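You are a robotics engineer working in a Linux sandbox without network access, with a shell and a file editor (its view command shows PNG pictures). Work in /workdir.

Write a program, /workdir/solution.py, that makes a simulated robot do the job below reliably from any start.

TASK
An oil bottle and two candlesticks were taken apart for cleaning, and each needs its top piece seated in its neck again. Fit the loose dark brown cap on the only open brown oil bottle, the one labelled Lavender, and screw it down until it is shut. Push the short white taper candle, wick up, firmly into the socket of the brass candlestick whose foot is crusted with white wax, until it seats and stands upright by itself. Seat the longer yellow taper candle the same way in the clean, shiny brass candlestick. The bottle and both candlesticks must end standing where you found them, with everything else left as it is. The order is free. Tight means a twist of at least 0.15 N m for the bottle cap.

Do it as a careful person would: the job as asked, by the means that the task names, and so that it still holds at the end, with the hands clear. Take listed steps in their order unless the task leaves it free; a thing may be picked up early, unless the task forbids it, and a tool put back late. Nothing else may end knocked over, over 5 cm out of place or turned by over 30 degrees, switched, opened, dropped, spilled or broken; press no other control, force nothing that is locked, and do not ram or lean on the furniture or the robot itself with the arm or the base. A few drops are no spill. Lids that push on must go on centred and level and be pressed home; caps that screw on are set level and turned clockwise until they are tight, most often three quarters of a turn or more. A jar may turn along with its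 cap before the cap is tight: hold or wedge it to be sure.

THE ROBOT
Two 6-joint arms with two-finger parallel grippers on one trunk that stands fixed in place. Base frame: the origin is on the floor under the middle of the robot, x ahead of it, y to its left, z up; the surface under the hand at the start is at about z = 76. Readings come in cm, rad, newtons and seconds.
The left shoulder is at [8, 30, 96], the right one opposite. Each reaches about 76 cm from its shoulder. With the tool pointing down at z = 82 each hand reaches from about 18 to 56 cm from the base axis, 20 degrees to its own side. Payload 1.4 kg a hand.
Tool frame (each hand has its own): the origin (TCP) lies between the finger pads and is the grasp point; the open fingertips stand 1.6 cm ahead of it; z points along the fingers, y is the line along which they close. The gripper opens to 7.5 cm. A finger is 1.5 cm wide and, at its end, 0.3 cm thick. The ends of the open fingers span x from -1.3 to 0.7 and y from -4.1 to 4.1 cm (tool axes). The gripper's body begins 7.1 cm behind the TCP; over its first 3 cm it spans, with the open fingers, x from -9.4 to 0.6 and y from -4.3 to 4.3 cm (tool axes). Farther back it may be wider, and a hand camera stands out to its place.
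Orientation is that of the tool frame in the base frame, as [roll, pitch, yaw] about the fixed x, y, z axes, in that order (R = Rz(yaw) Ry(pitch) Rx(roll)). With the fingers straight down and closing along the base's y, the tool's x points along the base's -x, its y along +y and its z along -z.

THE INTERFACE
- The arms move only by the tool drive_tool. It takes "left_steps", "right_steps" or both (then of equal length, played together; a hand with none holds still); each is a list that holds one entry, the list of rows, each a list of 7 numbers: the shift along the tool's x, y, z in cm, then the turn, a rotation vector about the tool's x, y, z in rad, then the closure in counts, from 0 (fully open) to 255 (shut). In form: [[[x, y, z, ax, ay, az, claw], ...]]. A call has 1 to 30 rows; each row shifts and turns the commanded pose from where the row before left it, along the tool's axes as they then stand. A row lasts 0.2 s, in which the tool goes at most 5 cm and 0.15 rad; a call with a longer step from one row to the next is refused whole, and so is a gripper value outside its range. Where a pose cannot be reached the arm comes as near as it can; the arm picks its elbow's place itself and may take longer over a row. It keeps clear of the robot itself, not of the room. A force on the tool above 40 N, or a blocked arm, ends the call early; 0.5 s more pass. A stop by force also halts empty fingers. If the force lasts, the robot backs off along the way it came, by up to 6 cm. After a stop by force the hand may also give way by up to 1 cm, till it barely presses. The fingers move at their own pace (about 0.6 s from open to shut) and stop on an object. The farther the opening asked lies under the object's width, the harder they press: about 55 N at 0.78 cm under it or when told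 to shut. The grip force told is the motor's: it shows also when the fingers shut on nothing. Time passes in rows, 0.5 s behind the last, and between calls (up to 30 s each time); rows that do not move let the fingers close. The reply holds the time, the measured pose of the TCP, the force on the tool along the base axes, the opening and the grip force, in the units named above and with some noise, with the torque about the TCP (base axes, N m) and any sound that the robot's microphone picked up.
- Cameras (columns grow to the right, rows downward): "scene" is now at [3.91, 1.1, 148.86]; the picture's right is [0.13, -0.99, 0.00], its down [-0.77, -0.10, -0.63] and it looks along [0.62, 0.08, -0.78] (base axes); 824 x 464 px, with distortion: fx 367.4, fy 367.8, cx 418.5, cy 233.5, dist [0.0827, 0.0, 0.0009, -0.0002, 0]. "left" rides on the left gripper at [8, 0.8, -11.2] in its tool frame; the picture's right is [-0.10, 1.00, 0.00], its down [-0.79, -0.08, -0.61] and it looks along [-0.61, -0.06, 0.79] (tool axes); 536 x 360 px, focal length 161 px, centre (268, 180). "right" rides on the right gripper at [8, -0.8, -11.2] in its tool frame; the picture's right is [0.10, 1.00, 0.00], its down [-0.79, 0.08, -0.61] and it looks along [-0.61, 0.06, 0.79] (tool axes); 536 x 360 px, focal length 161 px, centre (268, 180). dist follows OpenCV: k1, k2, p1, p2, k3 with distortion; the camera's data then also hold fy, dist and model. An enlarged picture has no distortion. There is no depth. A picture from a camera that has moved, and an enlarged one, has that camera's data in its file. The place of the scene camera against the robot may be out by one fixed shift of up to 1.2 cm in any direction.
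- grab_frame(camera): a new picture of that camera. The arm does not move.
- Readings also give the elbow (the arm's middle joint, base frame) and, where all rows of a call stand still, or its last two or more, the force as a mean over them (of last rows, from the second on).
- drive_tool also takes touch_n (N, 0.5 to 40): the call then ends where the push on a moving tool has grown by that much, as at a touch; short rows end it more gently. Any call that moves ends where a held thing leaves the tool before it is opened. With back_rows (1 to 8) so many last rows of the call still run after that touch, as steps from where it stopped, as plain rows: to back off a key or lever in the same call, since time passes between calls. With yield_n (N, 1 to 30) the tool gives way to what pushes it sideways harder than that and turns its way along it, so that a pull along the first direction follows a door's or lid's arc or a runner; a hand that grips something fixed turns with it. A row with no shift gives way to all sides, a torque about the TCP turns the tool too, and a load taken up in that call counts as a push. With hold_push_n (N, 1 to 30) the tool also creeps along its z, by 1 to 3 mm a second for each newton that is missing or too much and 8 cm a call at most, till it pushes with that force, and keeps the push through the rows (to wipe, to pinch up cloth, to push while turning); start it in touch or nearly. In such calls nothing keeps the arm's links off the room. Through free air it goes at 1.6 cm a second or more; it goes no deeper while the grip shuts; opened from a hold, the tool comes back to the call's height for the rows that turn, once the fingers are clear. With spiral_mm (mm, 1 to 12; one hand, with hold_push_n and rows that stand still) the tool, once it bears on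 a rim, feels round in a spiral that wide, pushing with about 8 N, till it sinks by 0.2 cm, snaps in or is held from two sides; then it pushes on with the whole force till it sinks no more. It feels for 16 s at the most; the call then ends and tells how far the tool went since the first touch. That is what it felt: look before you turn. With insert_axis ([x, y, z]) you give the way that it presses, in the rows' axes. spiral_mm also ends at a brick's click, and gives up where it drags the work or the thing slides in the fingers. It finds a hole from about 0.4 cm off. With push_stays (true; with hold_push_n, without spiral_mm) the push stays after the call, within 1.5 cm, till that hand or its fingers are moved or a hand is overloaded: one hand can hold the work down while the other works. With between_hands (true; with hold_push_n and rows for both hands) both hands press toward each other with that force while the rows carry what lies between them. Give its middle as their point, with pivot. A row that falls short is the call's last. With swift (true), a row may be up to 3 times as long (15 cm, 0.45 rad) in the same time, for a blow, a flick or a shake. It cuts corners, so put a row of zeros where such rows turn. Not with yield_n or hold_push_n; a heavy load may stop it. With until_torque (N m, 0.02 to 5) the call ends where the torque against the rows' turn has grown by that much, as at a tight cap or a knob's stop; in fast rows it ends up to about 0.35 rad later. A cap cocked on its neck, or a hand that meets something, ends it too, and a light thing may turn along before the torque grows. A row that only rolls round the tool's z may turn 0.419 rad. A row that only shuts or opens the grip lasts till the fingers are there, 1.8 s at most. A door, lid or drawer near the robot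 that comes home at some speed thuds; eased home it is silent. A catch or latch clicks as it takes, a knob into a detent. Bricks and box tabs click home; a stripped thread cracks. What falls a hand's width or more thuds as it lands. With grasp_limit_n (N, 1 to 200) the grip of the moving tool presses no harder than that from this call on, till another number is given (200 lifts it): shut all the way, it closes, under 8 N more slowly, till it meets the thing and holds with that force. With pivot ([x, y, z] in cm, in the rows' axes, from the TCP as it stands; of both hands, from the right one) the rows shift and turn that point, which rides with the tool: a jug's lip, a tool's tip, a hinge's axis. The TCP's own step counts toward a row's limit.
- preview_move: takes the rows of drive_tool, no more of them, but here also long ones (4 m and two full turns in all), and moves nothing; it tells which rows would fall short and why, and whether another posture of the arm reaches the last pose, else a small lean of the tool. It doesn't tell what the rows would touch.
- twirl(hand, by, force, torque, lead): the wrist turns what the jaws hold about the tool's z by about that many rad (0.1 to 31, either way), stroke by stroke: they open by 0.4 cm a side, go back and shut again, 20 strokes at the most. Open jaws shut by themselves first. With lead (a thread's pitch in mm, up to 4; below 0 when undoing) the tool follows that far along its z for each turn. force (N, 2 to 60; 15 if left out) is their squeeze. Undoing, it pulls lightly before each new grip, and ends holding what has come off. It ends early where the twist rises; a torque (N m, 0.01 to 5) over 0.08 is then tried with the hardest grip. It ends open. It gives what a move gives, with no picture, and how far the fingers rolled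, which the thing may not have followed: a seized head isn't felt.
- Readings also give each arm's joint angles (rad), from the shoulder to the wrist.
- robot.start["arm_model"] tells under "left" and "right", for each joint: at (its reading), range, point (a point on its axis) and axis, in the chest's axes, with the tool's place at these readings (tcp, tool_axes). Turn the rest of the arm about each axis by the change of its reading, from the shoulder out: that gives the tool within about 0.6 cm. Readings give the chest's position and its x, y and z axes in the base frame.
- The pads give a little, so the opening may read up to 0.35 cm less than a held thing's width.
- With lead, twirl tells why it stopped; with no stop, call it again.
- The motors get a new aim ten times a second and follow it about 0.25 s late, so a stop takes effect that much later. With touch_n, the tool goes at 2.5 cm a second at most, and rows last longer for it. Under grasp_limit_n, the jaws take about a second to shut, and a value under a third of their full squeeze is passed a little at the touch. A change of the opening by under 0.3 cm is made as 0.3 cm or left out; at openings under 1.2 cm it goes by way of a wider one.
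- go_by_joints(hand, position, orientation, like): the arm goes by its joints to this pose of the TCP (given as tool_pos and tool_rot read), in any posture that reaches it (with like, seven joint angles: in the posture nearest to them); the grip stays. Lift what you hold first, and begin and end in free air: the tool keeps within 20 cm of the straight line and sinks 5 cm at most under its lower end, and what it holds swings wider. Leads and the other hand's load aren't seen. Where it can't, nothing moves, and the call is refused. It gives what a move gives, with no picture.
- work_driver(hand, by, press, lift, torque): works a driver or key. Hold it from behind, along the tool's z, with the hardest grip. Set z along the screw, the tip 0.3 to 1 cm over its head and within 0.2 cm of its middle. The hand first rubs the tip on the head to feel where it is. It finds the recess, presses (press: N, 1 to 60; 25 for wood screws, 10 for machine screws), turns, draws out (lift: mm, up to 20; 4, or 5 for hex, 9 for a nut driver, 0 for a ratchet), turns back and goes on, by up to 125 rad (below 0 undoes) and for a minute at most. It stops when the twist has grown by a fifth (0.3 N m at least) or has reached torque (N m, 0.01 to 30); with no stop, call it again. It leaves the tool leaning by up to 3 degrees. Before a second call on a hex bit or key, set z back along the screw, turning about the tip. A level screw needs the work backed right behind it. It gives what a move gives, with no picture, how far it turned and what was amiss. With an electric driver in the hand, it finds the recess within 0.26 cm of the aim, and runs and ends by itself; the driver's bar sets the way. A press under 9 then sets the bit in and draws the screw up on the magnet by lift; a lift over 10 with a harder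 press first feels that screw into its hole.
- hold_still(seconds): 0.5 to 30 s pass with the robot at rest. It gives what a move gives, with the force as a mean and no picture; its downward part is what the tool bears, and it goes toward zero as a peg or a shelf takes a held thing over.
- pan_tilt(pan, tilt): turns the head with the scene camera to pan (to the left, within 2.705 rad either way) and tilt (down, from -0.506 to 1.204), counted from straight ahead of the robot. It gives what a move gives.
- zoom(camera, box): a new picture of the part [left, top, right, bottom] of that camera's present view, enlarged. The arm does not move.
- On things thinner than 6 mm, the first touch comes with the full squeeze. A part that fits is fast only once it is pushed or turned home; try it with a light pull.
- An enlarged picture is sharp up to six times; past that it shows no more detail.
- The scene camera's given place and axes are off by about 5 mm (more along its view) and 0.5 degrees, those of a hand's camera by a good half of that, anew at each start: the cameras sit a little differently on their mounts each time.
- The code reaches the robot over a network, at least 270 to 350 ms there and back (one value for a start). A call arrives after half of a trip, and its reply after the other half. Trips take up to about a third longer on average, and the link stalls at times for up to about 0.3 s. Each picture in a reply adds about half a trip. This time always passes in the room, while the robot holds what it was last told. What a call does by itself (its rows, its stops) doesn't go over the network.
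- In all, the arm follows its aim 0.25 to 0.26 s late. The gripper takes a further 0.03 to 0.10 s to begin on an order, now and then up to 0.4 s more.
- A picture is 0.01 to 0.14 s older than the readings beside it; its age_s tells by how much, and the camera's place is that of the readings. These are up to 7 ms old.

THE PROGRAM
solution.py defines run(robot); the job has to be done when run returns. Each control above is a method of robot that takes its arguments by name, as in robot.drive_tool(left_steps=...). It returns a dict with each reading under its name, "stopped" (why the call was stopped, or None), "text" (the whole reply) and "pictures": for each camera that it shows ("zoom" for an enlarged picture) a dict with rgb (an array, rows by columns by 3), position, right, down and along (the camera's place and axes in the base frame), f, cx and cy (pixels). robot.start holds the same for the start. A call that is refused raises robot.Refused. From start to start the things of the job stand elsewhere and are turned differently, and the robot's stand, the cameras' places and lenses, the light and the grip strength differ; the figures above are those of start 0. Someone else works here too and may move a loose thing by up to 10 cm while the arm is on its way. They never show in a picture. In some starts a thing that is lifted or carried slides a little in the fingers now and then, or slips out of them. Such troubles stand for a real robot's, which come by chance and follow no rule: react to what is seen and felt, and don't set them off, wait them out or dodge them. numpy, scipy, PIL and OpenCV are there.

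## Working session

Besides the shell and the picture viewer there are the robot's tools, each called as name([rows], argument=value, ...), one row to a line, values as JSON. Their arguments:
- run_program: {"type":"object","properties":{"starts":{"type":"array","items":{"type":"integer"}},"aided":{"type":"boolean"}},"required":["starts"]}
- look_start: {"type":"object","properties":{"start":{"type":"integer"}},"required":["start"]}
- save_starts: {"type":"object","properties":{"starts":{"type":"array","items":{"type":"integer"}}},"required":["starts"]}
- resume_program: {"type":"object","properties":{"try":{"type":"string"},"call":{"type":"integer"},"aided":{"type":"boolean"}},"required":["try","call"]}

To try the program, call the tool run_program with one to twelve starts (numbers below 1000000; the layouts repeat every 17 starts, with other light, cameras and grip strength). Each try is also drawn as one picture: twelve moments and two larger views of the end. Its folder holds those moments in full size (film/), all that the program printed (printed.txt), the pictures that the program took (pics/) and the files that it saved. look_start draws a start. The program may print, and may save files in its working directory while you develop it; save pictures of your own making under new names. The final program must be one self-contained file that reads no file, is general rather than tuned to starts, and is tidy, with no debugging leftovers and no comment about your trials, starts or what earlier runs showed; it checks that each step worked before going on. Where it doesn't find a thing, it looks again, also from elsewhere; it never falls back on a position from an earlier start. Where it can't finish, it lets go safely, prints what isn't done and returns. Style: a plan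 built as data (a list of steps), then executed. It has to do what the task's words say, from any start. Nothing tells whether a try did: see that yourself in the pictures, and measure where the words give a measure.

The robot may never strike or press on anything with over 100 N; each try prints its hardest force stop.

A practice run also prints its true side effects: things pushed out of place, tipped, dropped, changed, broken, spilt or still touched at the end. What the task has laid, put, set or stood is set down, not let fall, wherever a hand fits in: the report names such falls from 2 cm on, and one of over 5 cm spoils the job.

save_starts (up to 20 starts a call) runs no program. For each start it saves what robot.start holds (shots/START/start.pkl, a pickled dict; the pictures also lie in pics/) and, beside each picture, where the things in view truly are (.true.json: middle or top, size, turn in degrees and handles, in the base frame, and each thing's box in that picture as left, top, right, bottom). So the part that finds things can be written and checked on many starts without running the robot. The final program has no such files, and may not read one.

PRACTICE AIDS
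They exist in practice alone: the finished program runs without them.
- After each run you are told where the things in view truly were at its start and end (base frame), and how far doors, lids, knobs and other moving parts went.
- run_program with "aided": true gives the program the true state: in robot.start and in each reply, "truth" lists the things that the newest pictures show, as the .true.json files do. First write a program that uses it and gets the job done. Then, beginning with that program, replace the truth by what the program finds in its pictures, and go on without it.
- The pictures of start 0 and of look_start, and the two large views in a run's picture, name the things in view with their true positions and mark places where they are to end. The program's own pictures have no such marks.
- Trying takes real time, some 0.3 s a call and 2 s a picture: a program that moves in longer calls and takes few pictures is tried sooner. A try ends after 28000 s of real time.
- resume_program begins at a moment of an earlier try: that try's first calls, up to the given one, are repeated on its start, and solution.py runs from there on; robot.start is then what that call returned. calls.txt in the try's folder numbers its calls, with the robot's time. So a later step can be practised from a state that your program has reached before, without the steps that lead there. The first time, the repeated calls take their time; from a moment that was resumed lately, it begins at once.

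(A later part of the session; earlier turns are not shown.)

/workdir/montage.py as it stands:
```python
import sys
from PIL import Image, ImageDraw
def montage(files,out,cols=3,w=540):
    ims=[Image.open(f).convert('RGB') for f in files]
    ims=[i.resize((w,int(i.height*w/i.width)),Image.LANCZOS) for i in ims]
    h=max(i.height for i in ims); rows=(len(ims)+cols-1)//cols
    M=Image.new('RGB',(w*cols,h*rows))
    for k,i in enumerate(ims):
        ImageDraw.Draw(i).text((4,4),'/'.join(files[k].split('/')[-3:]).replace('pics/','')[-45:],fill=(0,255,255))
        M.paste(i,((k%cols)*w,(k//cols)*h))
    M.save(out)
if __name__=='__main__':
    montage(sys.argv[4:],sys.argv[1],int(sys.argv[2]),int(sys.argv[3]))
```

```bash
cd /workdir && ls && cat p1_motion.py
```

```text
aid.py
camerr.py
e.py
kin.py
lib.py
lib0.py
montage.py
p1_motion.py
pics
runs
shots
solution.py
start0
t.py
view
"""Caps the lavender oil bottle and seats the two taper candles.

Lengths are in cm, angles in rad and forces in N, in the robot's base frame.
"""
import cv2
import numpy as np
from scipy.spatial.transform import Rotation

UP = np.array([0.0, 0.0, 1.0])
rad = np.radians


class Trouble(Exception):
    """A step did not work out; the message says what was seen or felt."""


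def unit(v):
    v = np.asarray(v, float)
    return v / np.linalg.norm(v, axis=-1, keepdims=True)


def turned(vector):
    """The rotation matrix of a rotation vector."""
    return Rotation.from_rotvec(vector).as_matrix()


def turn_of(matrix):
    """The rotation vector of a rotation matrix."""
    return Rotation.from_matrix(matrix).as_rotvec()


def level(angle):
    """The horizontal unit vector with this heading."""
    return np.array([np.cos(angle), np.sin(angle), 0.0])


def heading_of(v):
    return np.arctan2(v[1], v[0])


def wrapped(angle):
    return (angle + np.pi) % (2 * np.pi) - np.pi


def at_height(p, z):
    return np.array([p[0], p[1], z], float)


def attitude(heading, pitch):
    """Tool axes with the fingers pitched down, closing level, and the camera underneath."""
    z = np.cos(pitch) * level(heading) - np.sin(pitch) * UP
    y = level(heading + np.pi / 2)
    return np.c_[np.cross(y, z), y, z]


# ---------------------------------------------------------------- the arms

UPPER_ARM, FOREARM, WRIST_LINK = 26.40, 25.23, 7.39
ELBOW_BEND = 0.240
TCP_FROM_WRIST = np.array([4.37, 0.0, 16.64])
JOINT_LOW = np.array([-2.58, -1.535, 0.28, -1.535, 0.035, -2.059])
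JOINT_HIGH = np.array([2.58, 2.059, 3.054, 1.535, 3.106, 2.059])
STIFFNESS = np.array([80.0, 80.0, 80.0, 10.0, 10.0, 10.0])       # N m per rad
FRICTION_LAG = np.array([5.0, 13.0, 7.0, 5.0, 5.0, 6.0]) * 1e-3  # rad
FULL_OPENING = 7.5


class Arm:
    """One arm: its kinematics, its readings, and moves that make up for joint friction."""

    def __init__(self, body, side):
        self.body, self.side = body, side
        self.sign = 1 if side == "left" else -1
        self.base = np.array([6.0, 30.0 * self.sign, 96.0])
        self.read(body.robot.start)
        self.command = (self.p, self.R)
        self.goal = self.q
        self.claw = 0.0
        self.way = np.zeros(6)
        self.lag = np.array([-FRICTION_LAG, FRICTION_LAG])

    def read(self, reply):
        self.p = np.array(reply[self.side + "_tool_pos"], float)
        self.R = Rotation.from_euler("xyz", reply[self.side + "_tool_rot"]).as_matrix()
        self.force = np.array(reply[self.side + "_force"], float)
        self.torque = np.array(reply[self.side + "_torque"], float)
        self.opening = reply[self.side + "_gripper_width"]
        self.q = self.joints(self.p, self.R)

    def joints(self, p, R):
        """Joint angles for a tool pose; the elbow's is out of range if it is too far."""
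        wrist = p - R @ TCP_FROM_WRIST - self.base
        yaw = heading_of(wrist)
        out, side, z = level(yaw), level(yaw + np.pi / 2), R[:, 2]
        link = unit(z - (z @ side) * side)
        x0 = np.cross(side, link)
        roll = np.arctan2(R[:, 0] @ np.cross(z, x0), R[:, 0] @ x0)
        end = wrist - WRIST_LINK * link
        r, h = end @ out - 2.0, end[2]
        cosine = (r * r + h * h - UPPER_ARM ** 2 - FOREARM ** 2) / (2 * UPPER_ARM * FOREARM)
        bend = np.arccos(np.clip(cosine, -1, 1))
        rise = np.arctan2(h, r) + np.arctan2(FOREARM * np.sin(bend),
                                             UPPER_ARM + FOREARM * np.cos(bend))
        pitch = np.arctan2(-link[2], link @ out)
        return np.array([-self.sign * yaw, np.pi / 2 - rise, bend + ELBOW_BEND,
                         pitch + rise - bend - ELBOW_BEND,
                         np.pi / 2 + self.sign * np.arcsin(np.clip(z @ side, -1, 1)),
                         -self.sign * roll])

    def chain(self, q):
        """Elbow, end of the forearm, wrist and tool axes at these joint angles."""
        yaw = -self.sign * q[0]
        out, side = level(yaw), level(yaw + np.pi / 2)
        rise = np.pi / 2 - q[1]
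        upper, fore, link = (np.cos(a) * out + np.sin(a) * UP for a in
                             (rise, rise - q[2] + ELBOW_BEND, rise - q[2] - q[3]))
        elbow = self.base + 2.0 * out + UPPER_ARM * upper
        end = elbow + FOREARM * fore
        swing, roll = self.sign * (q[4] - np.pi / 2), -self.sign * q[5]
        z = np.cos(swing) * link + np.sin(swing) * side
        x0 = np.cross(side, link)
        x = np.cos(roll) * x0 + np.sin(roll) * np.cross(z, x0)
        return elbow, end, end + WRIST_LINK * link, np.c_[x, np.cross(z, x), z]

    def pose(self, q):
        _, _, wrist, R = self.chain(q)
        return wrist + R @ TCP_FROM_WRIST, R

    def jacobian(self, q):
        """Shift (m) and turn of the tool for each joint's turn."""
        p, R = self.pose(q)
        moved = [self.pose(q + step) for step in np.eye(6) * 1e-5]
        return np.array([np.r_[(p2 - p) / 100, turn_of(R2 @ R.T)] for p2, R2 in moved]).T / 1e-5

    @staticmethod
    def leeway(q):
        """How far the joints are from their nearest limit."""
        return min(np.min(q - JOINT_LOW), np.min(JOINT_HIGH - q))

    def send(self, commands, **options):
        """Plays joint commands, a row each; after a stop the arm aims where it stands."""
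        rows = []
        p, R = self.command
        for q in commands:
            p2, R2 = self.pose(np.clip(q, JOINT_LOW + 0.005, JOINT_HIGH - 0.005))
            turn = turn_of(R.T @ R2)
            n = int(max(np.linalg.norm(p2 - p) / 4.9, np.linalg.norm(turn) / 0.148)) + 1
            for k in range(n):
                shift = (R @ turned(turn * k / n)).T @ (p2 - p) / n
                rows.append([float(v) for v in (*shift, *turn / n, self.claw)])
            p, R = p2, R2
        self.command = (p, R)
        for first in range(0, len(rows), 30):
            steps = {self.side + "_steps": [rows[first:first + 30]]}
            reply = self.body.call("drive_tool", **steps, **options)
            if reply["stopped"]:
                self.command, self.goal, self.way = (self.p, self.R), self.q, np.zeros(6)
                return reply["stopped"]
        return None

    def lead(self):
        """What has to be added to the joint angles to overcome friction."""
        return self.lag.mean(0) + self.way * (self.lag[1] - self.lag[0]) / 2

    def follow(self, path, free=True):
        """Goes along joint angles. Moves in free air also teach each joint's lag."""
        last = self.q if free else self.goal
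        commands = []
        for q in path:
            moving = np.abs(q - last) > 4e-4
            self.way = np.where(moving, np.sign(q - last), self.way)
            last = np.where(moving, q, last)
            commands.append(q + self.lead())
        self.goal = path[-1]
        stopped = self.send(commands)
        if stopped:
            raise Trouble(f"the {self.side} arm was stopped: {stopped}")
        if free:
            miss = np.clip(self.goal - self.q, -0.02, 0.02)
            for row, way in enumerate((-1, 1)):
                self.lag[row] += np.where(self.way == way, 0.4 * miss, 0)

    def eased(self, q0, q1, speed):
        """Shares of the way between two postures, one a row, slow at both ends."""
        (p0, R0), (p1, R1) = self.pose(q0), self.pose(q1)
        length = max(np.linalg.norm(p1 - p0), 25 * np.linalg.norm(turn_of(R1 @ R0.T)),
                     25 * np.abs(q1 - q0).max())
        n = int(length / (0.2 * speed) + min(length, 2.0)) + 1
        t = np.arange(1, n + 1) / n
        return t - 0.6 * np.sin(2 * np.pi * t) / (2 * np.pi)

    def swing_path(self, q0, q1, speed=12.0):
        return [q0 + s * (q1 - q0) for s in self.eased(q0, q1, speed)]

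    def line_path(self, q0, p1, R1, speed=8.0):
        p0, R0 = self.pose(q0)
        turn = turn_of(R1 @ R0.T)
        return [self.joints(p0 + s * (p1 - p0), turned(s * turn) @ R0)
                for s in self.eased(q0, self.joints(p1, R1), speed)]

    def aim(self):
        return self.pose(self.goal)

    def line(self, p, R=None, speed=8.0, free=True):
        """Takes the TCP straight to p."""
        R = self.aim()[1] if R is None else R
        path = self.line_path(self.q if free else self.goal, p, R, speed)
        if min(map(self.leeway, path)) < 0:
            raise Trouble(f"the {self.side} arm does not reach {np.round(p, 1)}")
        self.follow(path, free)

    def settle(self, within=0.1, tries=3):
        """Creeps up on the present goal until the readings agree with it."""
        for _ in range(tries):
            if np.linalg.norm(self.p - self.aim()[0]) < within:
                return
            self.follow([self.goal] * 2)

    def fingers(self, opening, force=200):
        """Sets the opening; zero shuts the fingers with the given force."""
        self.claw = 255 * (1 - opening / FULL_OPENING)
        self.send([self.joints(*self.command)], grasp_limit_n=force)
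        return self.opening


class Body:
    """The robot, with both arms' readings kept up to date."""

    def __init__(self, robot):
        self.robot, self.reply = robot, robot.start
        self.left, self.right = Arm(self, "left"), Arm(self, "right")

    def call(self, control, **arguments):
        reply = getattr(self.robot, control)(**arguments)
        if "left_tool_pos" in reply:
            self.reply = reply
            self.left.read(reply)
            self.right.read(reply)
        return reply
```

```bash
cd /workdir && cat aid.py && echo ------- && cat e.py && echo ------- && sed -n '/^def run/,$p' runs/018_start10/solution.py
```

```text
import pickle
np.set_printoptions(precision=2,suppress=True,linewidth=190)
CAPN,BOTN,WHN,YEN,WAXN,BRAN='bottle cap','lavender oil bottle','white taper candle','yellow taper candle','waxy candlestick','brass candlestick'
def truth(o):
    T={}
    for t in o.get('truth',[]):
        if 'centre' in t and (t['name']!=CAPN or t['centre'][0]<72):T[t['name']]=t
    return T
def extra(o): return [l for l in o['text'].split('\n') if not l.startswith(('left','right','chest','head','time'))]
def tr(B,names):
    T=truth(B.reply);return ' '.join('%s%s y%d t%d'%(n[:3],T[n]['centre'],T[n]['yaw'],T[n]['tilt']) for n in names if n in T)
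def ctr(B,n):
    T=truth(B.reply)
    if n not in T:T=truth(B.call('grab_frame',camera='scene'))
    return np.array(T[n]['centre'])
def project(cam,P):
    q=(np.asarray(P,float)-cam['position'])@np.c_[cam['right'],cam['down'],cam['along']];u=q[...,:2]/q[...,2:]
    if 'dist' in cam:u=u*(1+cam['dist'][0]*(u**2).sum(-1,keepdims=True))
    return u*cam['f']+[cam['cx'],cam['cy']]
def handcam(A):
    s=A.sign
    return dict(position=A.p+A.R@[8,.8*s,-11.2],right=A.R@[-.097*s,.9953,0],down=A.R@[-.787,-.0765*s,-.612],along=A.R@[-.609,-.0595*s,.791],f=161.1,cx=268,cy=180)
def azoom(B,name,P,half):
    cam=B.robot.start['pictures']['scene'] if name=='scene' else handcam(getattr(B,name))
    if name=='scene' and hasattr(B,'sc'):cam=B.sc
    u=project(cam,P);H,W=(464,824) if name=='scene' else (360,536)
    h=half*cam['f']/((np.array(P)-cam['position'])@cam['along']);h=min(h,H/2);w=h*W/H
    u=np.clip(u,[w,h],[W-w,H-h])
    return B.robot.zoom(camera=name,box=[float(x) for x in (u[0]-w,u[1]-h,u[0]+w,u[1]+h)])['pictures']['zoom']
def swing(A,p,R,speed=14):
    q=A.joints(np.array(p,float),R);assert A.leeway(q)>0,q
    A.follow(A.swing_path(A.q,q,speed))
def wrench(A):
    tau=STIFFNESS*(A.joints(*A.command)-A.lead()-A.q)
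    return np.linalg.solve(A.jacobian(A.q).T,tau)
class Counting:
    def __init__(s,r):s.r=r;s.n=0;s.start=r.start;s.Refused=r.Refused
    def __getattr__(s,k):
        f=getattr(s.r,k)
        def g(**kw):
            s.n+=1;return f(**kw)
        return g
ARMKEYS=('command','goal','claw','way','lag')
def mark(B,name,**more):
    st=dict(n=B.robot.n,more=more,**{s:{k:getattr(getattr(B,s),k) for k in ARMKEYS} for s in ('left','right')})
    pickle.dump(st,open(f'mark_{name}.pkl','wb'));print('MARK',name,B.robot.n)
def restore(B,path):
    st=pickle.load(open(path,'rb'));B.robot.n=st['n']
    for s in ('left','right'):
        for k in ARMKEYS:setattr(getattr(B,s),k,st[s][k])
    return st['more']
-------
def run(robot):
    B=Body(Counting(robot));C,H=B.left,B.right;N=[BOTN,CAPN];restore(B,'/workdir/runs/018_start10/mark_over.pkl')
    B.call('grab_frame',camera='scene')
    rel=lambda:ctr(B,CAPN)-ctr(B,BOTN)
    rep2=lambda t:print(t,'C',C.p,'H',H.p,'rel',rel(),tr(B,N),extra(B.reply) or '')
    z0=H.p[2];rng=np.random.default_rng(1)
    def down(d=.2):
        for k in range(8):
            C.line(C.aim()[0]-[0,0,.25],speed=2,free=False)
            if H.p[2]<z0-d or rel()[2]<4.6:break
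    def again(off):
        C.line(C.aim()[0]+[0,0,6.-rel()[2]],free=False);H.settle();C.line(C.p+np.r_[off,5.5]-rel());C.settle()
    again([.5,0]);z0=H.p[2];down();rep2('down');p,R=C.aim()
    for d in ([0,.2],[0,.4],[0,.6],[0,.3],[0,0],[0,-.3],[0,0],[.2,0],[.4,0],[.2,0],[0,0],[-.2,0]):
        C.line(p+np.r_[d,0],free=False);rep2(str(d))
    for k in range(6):
        again([.1,.2,.3][k%3]*level(rng.uniform(0,7))[:2]);z0=H.p[2];down();rep2('\ndown');p,R=C.aim()
        for n in range(2):
            if rel()[2]<5:break
            t=np.arange(1,57)/56;r=.45*np.sqrt(t);a=2*np.pi*7*t**.7;spin=.45*(1-np.cos(2*np.pi*3*t))
            C.follow([C.joints(p+x*level(y),turned([0,0,s])@R) for x,y,s in zip(r,a,spin)]+[C.joints(p,R)]*2,free=False);rep2('wiggle')
    print(' '*2000)
-------
def run(robot):
    B=Body(Counting(robot));C,H=B.left,B.right;N=[BOTN,CAPN]
    def rep(t):print(t,'C',C.p,C.opening,'H',H.p,H.opening,tr(B,N),extra(B.reply) or '')
    b=ctr(B,BOTN);h=heading_of(b-C.base)
    pit=max(p for p in range(30,66,5) if C.leeway(C.joints(at_height(b,92),attitude(h,rad(p))))>.2)
    G=attitude(h,rad(pit));C.line(C.p+[0,0,5]);g=at_height(b,83.9);print(pit,np.degrees(h))
    C.fingers(5.5);swing(C,g-5*G[:,2]+2*UP,G);azoom(B,'left',b,7);b=ctr(B,BOTN);g=at_height(b,83.9)
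    C.line(g-3*G[:,2]);azoom(B,'left',b,6);C.line(g,speed=4);C.settle();rep('at neck');C.fingers(0,40);rep('grip');azoom(B,'left',b,6)
    C.line(g+[0,0,3],speed=5);rep('lift')
    P=np.array([35,16,88.]);HG=attitude(rad(60),rad(3));top=P+.5*HG[:,2]+[0,0,6.2]
    swing(C,top,attitude(rad(-25),rad(pit)),10);C.settle();rep('offer')
    H.line(H.p+[-4,0,8]);swing(H,P-8*HG[:,2]+[0,0,2],HG);rep('pre')
    azoom(B,'right',P+[0,0,3],8);azoom(B,'scene',P+[0,0,3],8)
    P=ctr(B,BOTN)-[0,0,2.5]-.5*HG[:,2]
    H.line(P-4*HG[:,2]);azoom(B,'right',P+[0,0,3],7);H.line(P,speed=4);H.settle();rep('around');H.fingers(0,200);rep('held')
    C.fingers(4.5);rep('let go');C.line(C.p-6*C.R[:,2],speed=6);rep('away')
    azoom(B,'right',P+[0,0,4],6);azoom(B,'scene',P+[0,0,4],6)
    C.line(C.p+[-3,8,0]);hq=H.goal
    swing(H,[36,-4,99],attitude(rad(45),rad(3)),10);rep('aside')
    c=ctr(B,CAPN);h=heading_of(c-C.base);G=attitude(h,rad(76));g=at_height(c,78.2)
    swing(C,g-7*G[:,2],G);azoom(B,'left',c,5);c=ctr(B,CAPN);g=at_height(c,78.2)
    C.fingers(5.);C.line(g-3.5*G[:,2]);azoom(B,'left',c,3);C.line(g,speed=4);C.settle();rep('at cap');C.fingers(0,25);rep('cap');azoom(B,'left',c,3)
    C.line(g+[0,0,4]);G=attitude(rad(-30),rad(76));swing(C,[33,24,100],G);rep('cap up')
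    H.follow(H.swing_path(H.q,hq,10));H.settle();rep('back')
    for dz in (3,1.2,.5):
        C.line(C.p+ctr(B,BOTN)+[0,0,5.1+dz]-ctr(B,CAPN),speed=5);C.settle();rep('over')
        if dz>1:
            for cam in ('left','right','scene'):azoom(B,cam,C.p-[0,0,3],4.5)
    mark(B,'over');z0=H.p[2]
    rep2=lambda t:print(t,'C',C.p,'H',H.p,'rel',ctr(B,CAPN)-ctr(B,BOTN),tr(B,N),extra(B.reply) or '')
    def down():
        for k in range(8):
            C.line(C.aim()[0]-[0,0,.3],speed=2,free=False);rep2('down')
            if H.p[2]<z0-.25:break
    for n in range(5):
        down()
        if (ctr(B,CAPN)-ctr(B,BOTN))[2]<4.5:break
        q0=C.goal;t=np.arange(1,28)/27;r=(.2+.1*n)*t**.8;a=2*np.pi*3*t
        C.follow([q0+[0,0,0,x/24.4,y/16.6,0] for x,y in zip(r*np.cos(a),r*np.sin(a))]+[q0],free=False);rep2('wiggle')
    mark(B,'on')
    p,R=C.aim()
    for k in range(6):
        C.line(C.aim()[0],turned([0,0,-.3])@C.aim()[1],free=False);rep2('turn');print('      ',wrench(C),C.torque)
    mark(B,'turned')
    print(' '*2000)
    return
    for k in range(8):
        C.line(C.aim()[0]-[0,0,.3],speed=2,free=False);rep('down')
        if H.p[2]<z0-.25:break
    print(' '*2000)
```

```bash
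cd /workdir && cat shots/0/pics/*scene*.true.json 2>/dev/null | head -c 5000; ls shots/0 shots/0/pics; ls runs; cat runs/018_start10/printed.txt | head -70
```

```text
{"time_s": 0.0, "things": [{"name": "lavender oil bottle", "centre": [42.3, 12.9, 80.0], "size": [3.4, 3.4, 8.0], "yaw": 140.0, "tilt": 0, "foot_top_z": [76.0, 84.0], "box": [375, 272, 392, 302]}, {"name": "white taper candle", "centre": [40.7, 35.0, 77.0], "size": [2.1, 2.0, 8.5], "yaw": -90.0, "tilt": 91, "foot_top_z": [75.9, 78.0], "box": [273, 269, 295, 308]}, {"name": "waxy candlestick socket", "top": [56.0, 27.0, 89.6], "size": [2.3, 2.3], "yaw": -89.0}, {"name": "yellow taper candle", "centre": [38.5, -16.0, 77.0], "size": [2.1, 2.0, 13.0], "yaw": -90.0, "tilt": 91, "foot_top_z": [75.9, 78.0], "box": [513, 296, 526, 361]}, {"name": "brass candlestick socket", "top": [56.0, -8.0, 89.6], "size": [2.3, 2.3], "yaw": -97.0}, {"name": "bottle cap", "centre": [39.0, 18.0, 77.1], "size": [2.7, 2.7, 2.2], "yaw": -90.0, "tilt": 0, "foot_top_z": [76.0, 78.2], "box": [352, 296, 365, 312]}, {"name": "waxy candlestick", "centre": [56.0, 27.0, 83.9], "size": [9.1, 9.1, 15.8], "yaw": -90.0, "tilt": 0, "foot_top_z": [76.0, 91.8], "box": [317, 188, 361, 257]}, {"name": "trust card", "centre": [62.0, -32.6, 76.9], "corners": [[69.2, -37.3, 76.9], [69.0, -27.6, 76.9], [54.8, -27.9, 76.8], [55.0, -37.5, 76.8]], "top_z": 76.9, "own_corners": [[54.8, -27.9, 76.8], [55.0, -37.5, 76.8], [69.2, -37.3, 76.9], [69.0, -27.6, 76.9]], "lies_open": 1.0, "box": [560, 221, 606, 272]}, {"name": "moss card", "centre": [62.0, -32.5, 76.8], "corners": [[69.2, -37.2, 76.8], [69.0, -27.5, 76.8], [54.8, -27.8, 76.8], [55.0, -37.5, 76.8]], "top_z": 76.9, "own_corners": [[54.8, -27.8, 76.8], [55.0, -37.5, 76.8], [69.2, -37.2, 76.8], [69.0,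 -27.5, 76.8]], "lies_open": 1.0, "box": [560, 224, 601, 272]}, {"name": "frost card", "centre": [62.0, -32.5, 76.3], "corners": [[69.2, -37.2, 76.2], [69.0, -27.5, 76.2], [54.8, -27.7, 76.2], [55.0, -37.4, 76.2]], "top_z": 76.3, "own_corners": [[54.8, -27.7, 76.2], [55.0, -37.4, 76.2], [69.2, -37.2, 76.2], [69.0, -27.5, 76.2]], "lies_open": 1.0}, {"name": "brass candlestick", "centre": [56.0, -8.0, 83.9], "size": [9.1, 9.1, 15.8], "yaw": -90.0, "tilt": 0, "foot_top_z": [76.0, 91.8], "box": [461, 204, 502, 274]}, {"name": "marbled listen card", "centre": [62.5, -46.5, 76.1], "corners": [[70.1, -50.6, 76.0], [69.1, -40.9, 76.0], [54.9, -42.4, 76.0], [55.9, -52.1, 76.0]], "top_z": 76.1, "own_corners": [[54.9, -42.4, 76.0], [55.9, -52.1, 76.0], [70.1, -50.6, 76.0], [69.1, -40.9, 76.0]], "lies_open": 1.0, "box": [655, 243, 680, 279]}, {"name": "shelter card", "centre": [61.4, 51.1, 76.2], "corners": [[68.8, 46.7, 76.1], [68.2, 56.4, 76.1], [54.0, 55.5, 76.1], [54.6, 45.8, 76.1]], "top_z": 76.2, "own_corners": [[54.0, 55.5, 76.1], [54.6, 45.8, 76.1], [68.8, 46.7, 76.1], [68.2, 56.4, 76.1]], "lies_open": 1.0, "box": [223, 193, 264, 235]}, {"name": "purple stone", "centre": [62.5, 51.0, 77.0], "size": [3.2, 2.4, 1.7], "yaw": 145.0, "tilt": 0, "foot_top_z": [76.2, 77.9], "box": [248, 203, 261, 214]}, {"name": "marbled begin card", "centre": [61.4, 5.9, 76.1], "corners": [[69.3, 9.1, 76.1], [55.5, 12.1, 76.0], [53.4, 2.6, 76.0], [67.3, -0.4, 76.0]], "top_z": 76.1, "own_corners": [[55.5, 12.1, 76.0], [53.4, 2.6, 76.0], [67.3, -0.4, 76.0], [69.3, 9.1, 76.1]], "lies_open": 1.0, "box": [399, 208, 453, 259]}, {"name": "marbled breathe card", "centre": [64.4, 7.3, 76.0], "corners": [[72.1, 3.5, 76.0], [70.7, 13.1, 76.0], [56.7, 11.1, 76.0], [58.1, 1.5, 76.0]], "top_z": 76.1, "own_corners":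 [[56.7, 11.1, 76.0], [58.1, 1.5, 76.0], [72.1, 3.5, 76.0], [70.7, 13.1, 76.0]], "lies_open": 1.0, "box": [403, 203, 441, 237]}]}shots/0:
pics
start.pkl

shots/0/pics:
000_left.json
000_left.png
000_left.true.json
000_right.json
000_right.png
000_right.true.json
000_scene.json
000_scene.png
000_scene.true.json
002_start0
003_start0
004_start0
005_start1
006_start0
007_start0
008_start0
009_start0
010_start0
011_start0
012_start0
013_start0
014_start0
015_start2
015_start3
016_start2
017_start2
017_start3
017_start7
018_start10
018_start3
019_start10
020_start10
65 -46.31780310144996
at neck C [41.98 -7.66 83.6 ] 5.5 H [ 39.74 -29.99  88.42] 7.5 lav[42.1, -7.8, 80.0] y-35 t0 bot[39.0, 8.0, 77.1] y-90 t0 
grip C [42.08 -7.66 84.04] 1.83 H [ 39.74 -29.99  88.42] 7.5 lav[42.1, -8.2, 80.0] y-34 t1 bot[39.0, 8.0, 77.1] y-90 t0 
lift C [41.97 -7.58 86.51] 1.83 H [ 39.74 -29.99  88.43] 7.5 lav[42.0, -8.0, 82.5] y-34 t1 bot[39.0, 8.0, 77.1] y-90 t0 
offer C [35.4  16.46 94.31] 1.83 H [ 39.74 -29.99  88.43] 7.5 lav[35.6, 16.1, 90.5] y-12 t0 bot[39.0, 8.0, 77.1] y-90 t0 
pre C [35.43 16.47 94.35] 1.83 H [30.82  9.05 89.92] 7.5 lav[35.6, 16.1, 90.6] y-12 t0 bot[39.0, 8.0, 77.1] y-90 t0 
around C [35.43 16.45 94.39] 1.83 H [35.29 15.75 88.1 ] 7.5 lav[35.6, 16.1, 90.6] y-12 t0 bot[39.0, 8.0, 77.1] y-90 t0 
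held C [35.43 16.45 94.4 ] 1.83 H [35.28 15.76 88.11] 3.3 lav[35.7, 16.1, 90.6] y-12 t0 bot[39.0, 8.0, 77.1] y-90 t0 
let go C [35.46 16.47 94.45] 4.51 H [35.28 15.75 88.08] 3.3 lav[35.7, 16.1, 90.6] y-12 t0 bot[39.0, 8.0, 77.1] y-90 t0 
away C [ 33.19  17.56 100.09] 4.51 H [35.27 15.76 88.09] 3.3 lav[35.6, 16.1, 90.6] y-12 t0 bot[39.0, 8.0, 77.1] y-90 t0 
aside C [ 30.07  25.64 100.26] 4.51 H [35.88 -3.99 98.34] 3.3 lav[36.0, -3.4, 101.2] y-27 t0 bot[39.0, 8.0, 77.1] y-90 t0 
at cap C [39.01  8.04 78.25] 5.02 H [35.86 -4.03 98.29] 3.3 lav[36.0, -3.4, 101.2] y-27 t0 bot[39.0, 8.0, 77.1] y-90 t0 
cap C [38.85  8.   78.19] 2.57 H [35.87 -4.04 98.29] 3.3 lav[36.0, -3.4, 101.2] y-27 t0 bot[38.9, 7.8, 77.1] y-90 t0 
cap up C [ 33.1   23.93 100.14] 2.57 H [35.86 -4.02 98.28] 3.3 lav[36.0, -3.4, 101.2] y-27 t0 bot[33.1, 23.8, 99.1] y-87 t1 
back C [ 33.05  23.91 100.16] 2.57 H [35.32 15.65 88.04] 3.3 lav[35.7, 16.0, 90.6] y-12 t1 bot[33.0, 23.8, 99.2] y-87 t1 
over C [35.66 16.11 99.67] 2.57 H [35.31 15.68 88.04] 3.3 lav[35.7, 16.0, 90.6] y-12 t1 bot[35.6, 15.9, 98.6] y-86 t0 
over C [35.73 16.13 97.9 ] 2.57 H [35.31 15.7  88.04] 3.3 lav[35.7, 16.1, 90.6] y-12 t1 bot[35.7, 15.9, 96.9] y-86 t0 
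over C [35.68 16.39 97.26] 2.57 H [35.32 15.71 88.04] 3.3 lav[35.6, 16.1, 90.6] y-12 t1 bot[35.6, 16.1, 96.2] y-86 t1 
MARK over 64
down C [35.75 16.33 97.14] H [35.32 15.71 88.04] rel [0.1 0.  5.5] lav[35.6, 16.1, 90.6] y-12 t1 bot[35.7, 16.1, 96.1] y-86 t1 
down C [35.77 16.34 96.82] H [35.32 15.72 88.04] rel [0.1 0.  5.2] lav[35.6, 16.1, 90.6] y-12 t1 bot[35.7, 16.1, 95.8] y-86 t1 
down C [35.78 16.38 96.61] H [35.4  15.64 87.97] rel [0.1 0.  5.1] lav[35.6, 16.1, 90.5] y-12 t1 bot[35.7, 16.1, 95.6] y-86 t1 
down C [35.74 16.29 96.4 ] H [35.3  15.64 87.76] rel [0.1 0.  5.1] lav[35.6, 16.1, 90.3] y-12 t0 bot[35.7, 16.1, 95.4] y-86 t1 
wiggle C [35.76 16.28 96.06] H [35.25 15.57 87.43] rel [0.1 0.1 5.2] lav[35.6, 16.0, 89.9] y-12 t1 bot[35.7, 16.1, 95.1] y-86 t1 
down C [35.78 16.3  96.05] H [35.25 15.57 87.42] rel [0.1 0.1 5.2] lav[35.6, 16.0, 89.9] y-12 t1 bot[35.7, 16.1, 95.1] y-86 t1 
wiggle C [35.72 16.23 95.73] H [35.22 15.54 87.11] rel [0.1 0.  5.1] lav[35.6, 16.0, 89.6] y-12 t2 bot[35.7, 16.0, 94.7] y-86 t1 
down C [35.76 16.31 95.53] H [35.19 15.47 86.93] rel [0.2 0.1 5.1] lav[35.5, 15.9, 89.4] y-12 t2 bot[35.7, 16.0, 94.5] y-86 t1 
wiggle C [35.76 16.28 95.48] H [35.2  15.45 86.88] rel [0.1 0.1 5.1] lav[35.6, 15.9, 89.4] y-12 t2 bot[35.7, 16.0, 94.5] y-86 t1 
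down C [35.78 16.3  95.47] H [35.19 15.44 86.88] rel [0.1 0.1 5.2] lav[35.6, 15.9, 89.3] y-12 t2 bot[35.7, 16.0, 94.5] y-86 t1 
wiggle C [35.76 16.23 95.21] H [35.19 15.37 86.63] rel [0.1 0.1 5.1] lav[35.6, 15.9, 89.1] y-13 t3 bot[35.7, 16.0, 94.2] y-86 t1 
down C [35.81 16.28 95.18] H [35.19 15.37 86.63] rel [0.1 0.1 5.1] lav[35.6, 15.9, 89.1] y-13 t3 bot[35.7, 16.0, 94.2] y-86 t1 
wiggle C [35.67 16.23 94.65] H [35.23 15.55 87.26] rel [0.  0.  3.9] lav[35.6, 16.0, 89.7] y-13 t1 bot[35.6, 16.0, 93.6] y-86 t0 
MARK on 77
turn C [35.68 16.19 94.76] H [35.28 15.54 87.36] rel [0.  0.  3.8] lav[35.6, 16.0, 89.9] y-13 t1 bot[35.6, 16.0, 93.7] y-102 t0 
       [-0.46 -0.02  0.11  0.11 -0.14 -0.11] [-0.15  0.04  0.08]
turn C [35.74 16.14 94.79] H [35.3  15.55 87.41] rel [0.  0.  3.9] lav[35.6, 16.0, 89.9] y-13 t0 bot[35.6, 16.0, 93.8] y-120 t0 
       [-2.48  1.1  -1.03 -0.17 -0.66 -0.09] [-0.2   0.05  0.03]
turn C [35.77 16.14 94.83] H [35.34 15.55 87.47] rel [-0.1  0.   3.8] lav[35.7, 16.0, 90.0] y-13 t1 bot[35.6, 16.0, 93.8] y-137 t1 
       [ 1.03 -0.26  0.61  0.22  0.27 -0.16] [-0.2   0.09  0.12]
turn C [35.77 16.11 94.88] H [35.34 15.57 87.52] rel [0.  0.  3.9] lav[35.6, 16.0, 90.0] y-13 t1 bot[35.6, 16.0, 93.9] y-154 t1 
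       [-1.39  0.72 -0.98 -0.07 -0.37 -0.04] [-0.23  0.    0.08]
turn C [35.76 16.15 94.87] H [35.32 15.58 87.52] rel [0.  0.  3.9] lav[35.6, 16.0, 90.0] y-13 t1 bot[35.6, 16.0, 93.9] y-172 t1 
       [ 0.01 -0.25 -0.18  0.17 -0.01 -0.05] [-0.23  0.09  0.1 ]
turn C [35.73 16.14 94.89] H [35.31 15.59 87.54] rel [-0.1  0.   3.9] lav[35.6, 16.0, 90.0] y-13 t1 bot[35.5, 16.0, 93.9] y171 t1 
       [ 3.28 -1.15  1.29  0.45  0.82 -0.19] [-0.14  0.2   0.07]
MARK turned 83
                                                                                                                                                                                                                                                                                                                                                                                                                                                                                                                                                                                                                                                                                                                                                                                                                                                                                                                                                                                                                                                                                                                                                                                                                                                                                                                                                                                                                                                                                                                                                                                                                                                                                                                                                                                                                                                                                                                                                                                                          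                                                                      
```

View /workdir/start0/pics/000_scene.png

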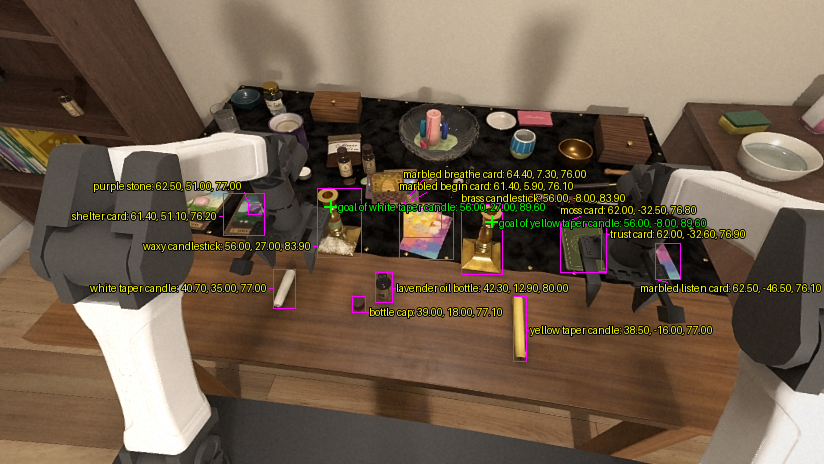

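```bash
cd /workdir && ls runs/018_start10/pics | grep png | tr '\n' ' '; python3 montage.py view/m.png 4 480 $(ls runs/018_start10/pics/*zoom*.png)
```

```text
000_left.png 000_right.png 000_scene.png 005_zoom.png 007_zoom.png 014_zoom.png 025_zoom.png 026_zoom.png 028_zoom.png 038_zoom.png 039_zoom.png 045_zoom.png 048_zoom.png 054_zoom.png 067_zoom.png 068_zoom.png 069_zoom.png 075_zoom.png 076_zoom.png 077_zoom.png 
```

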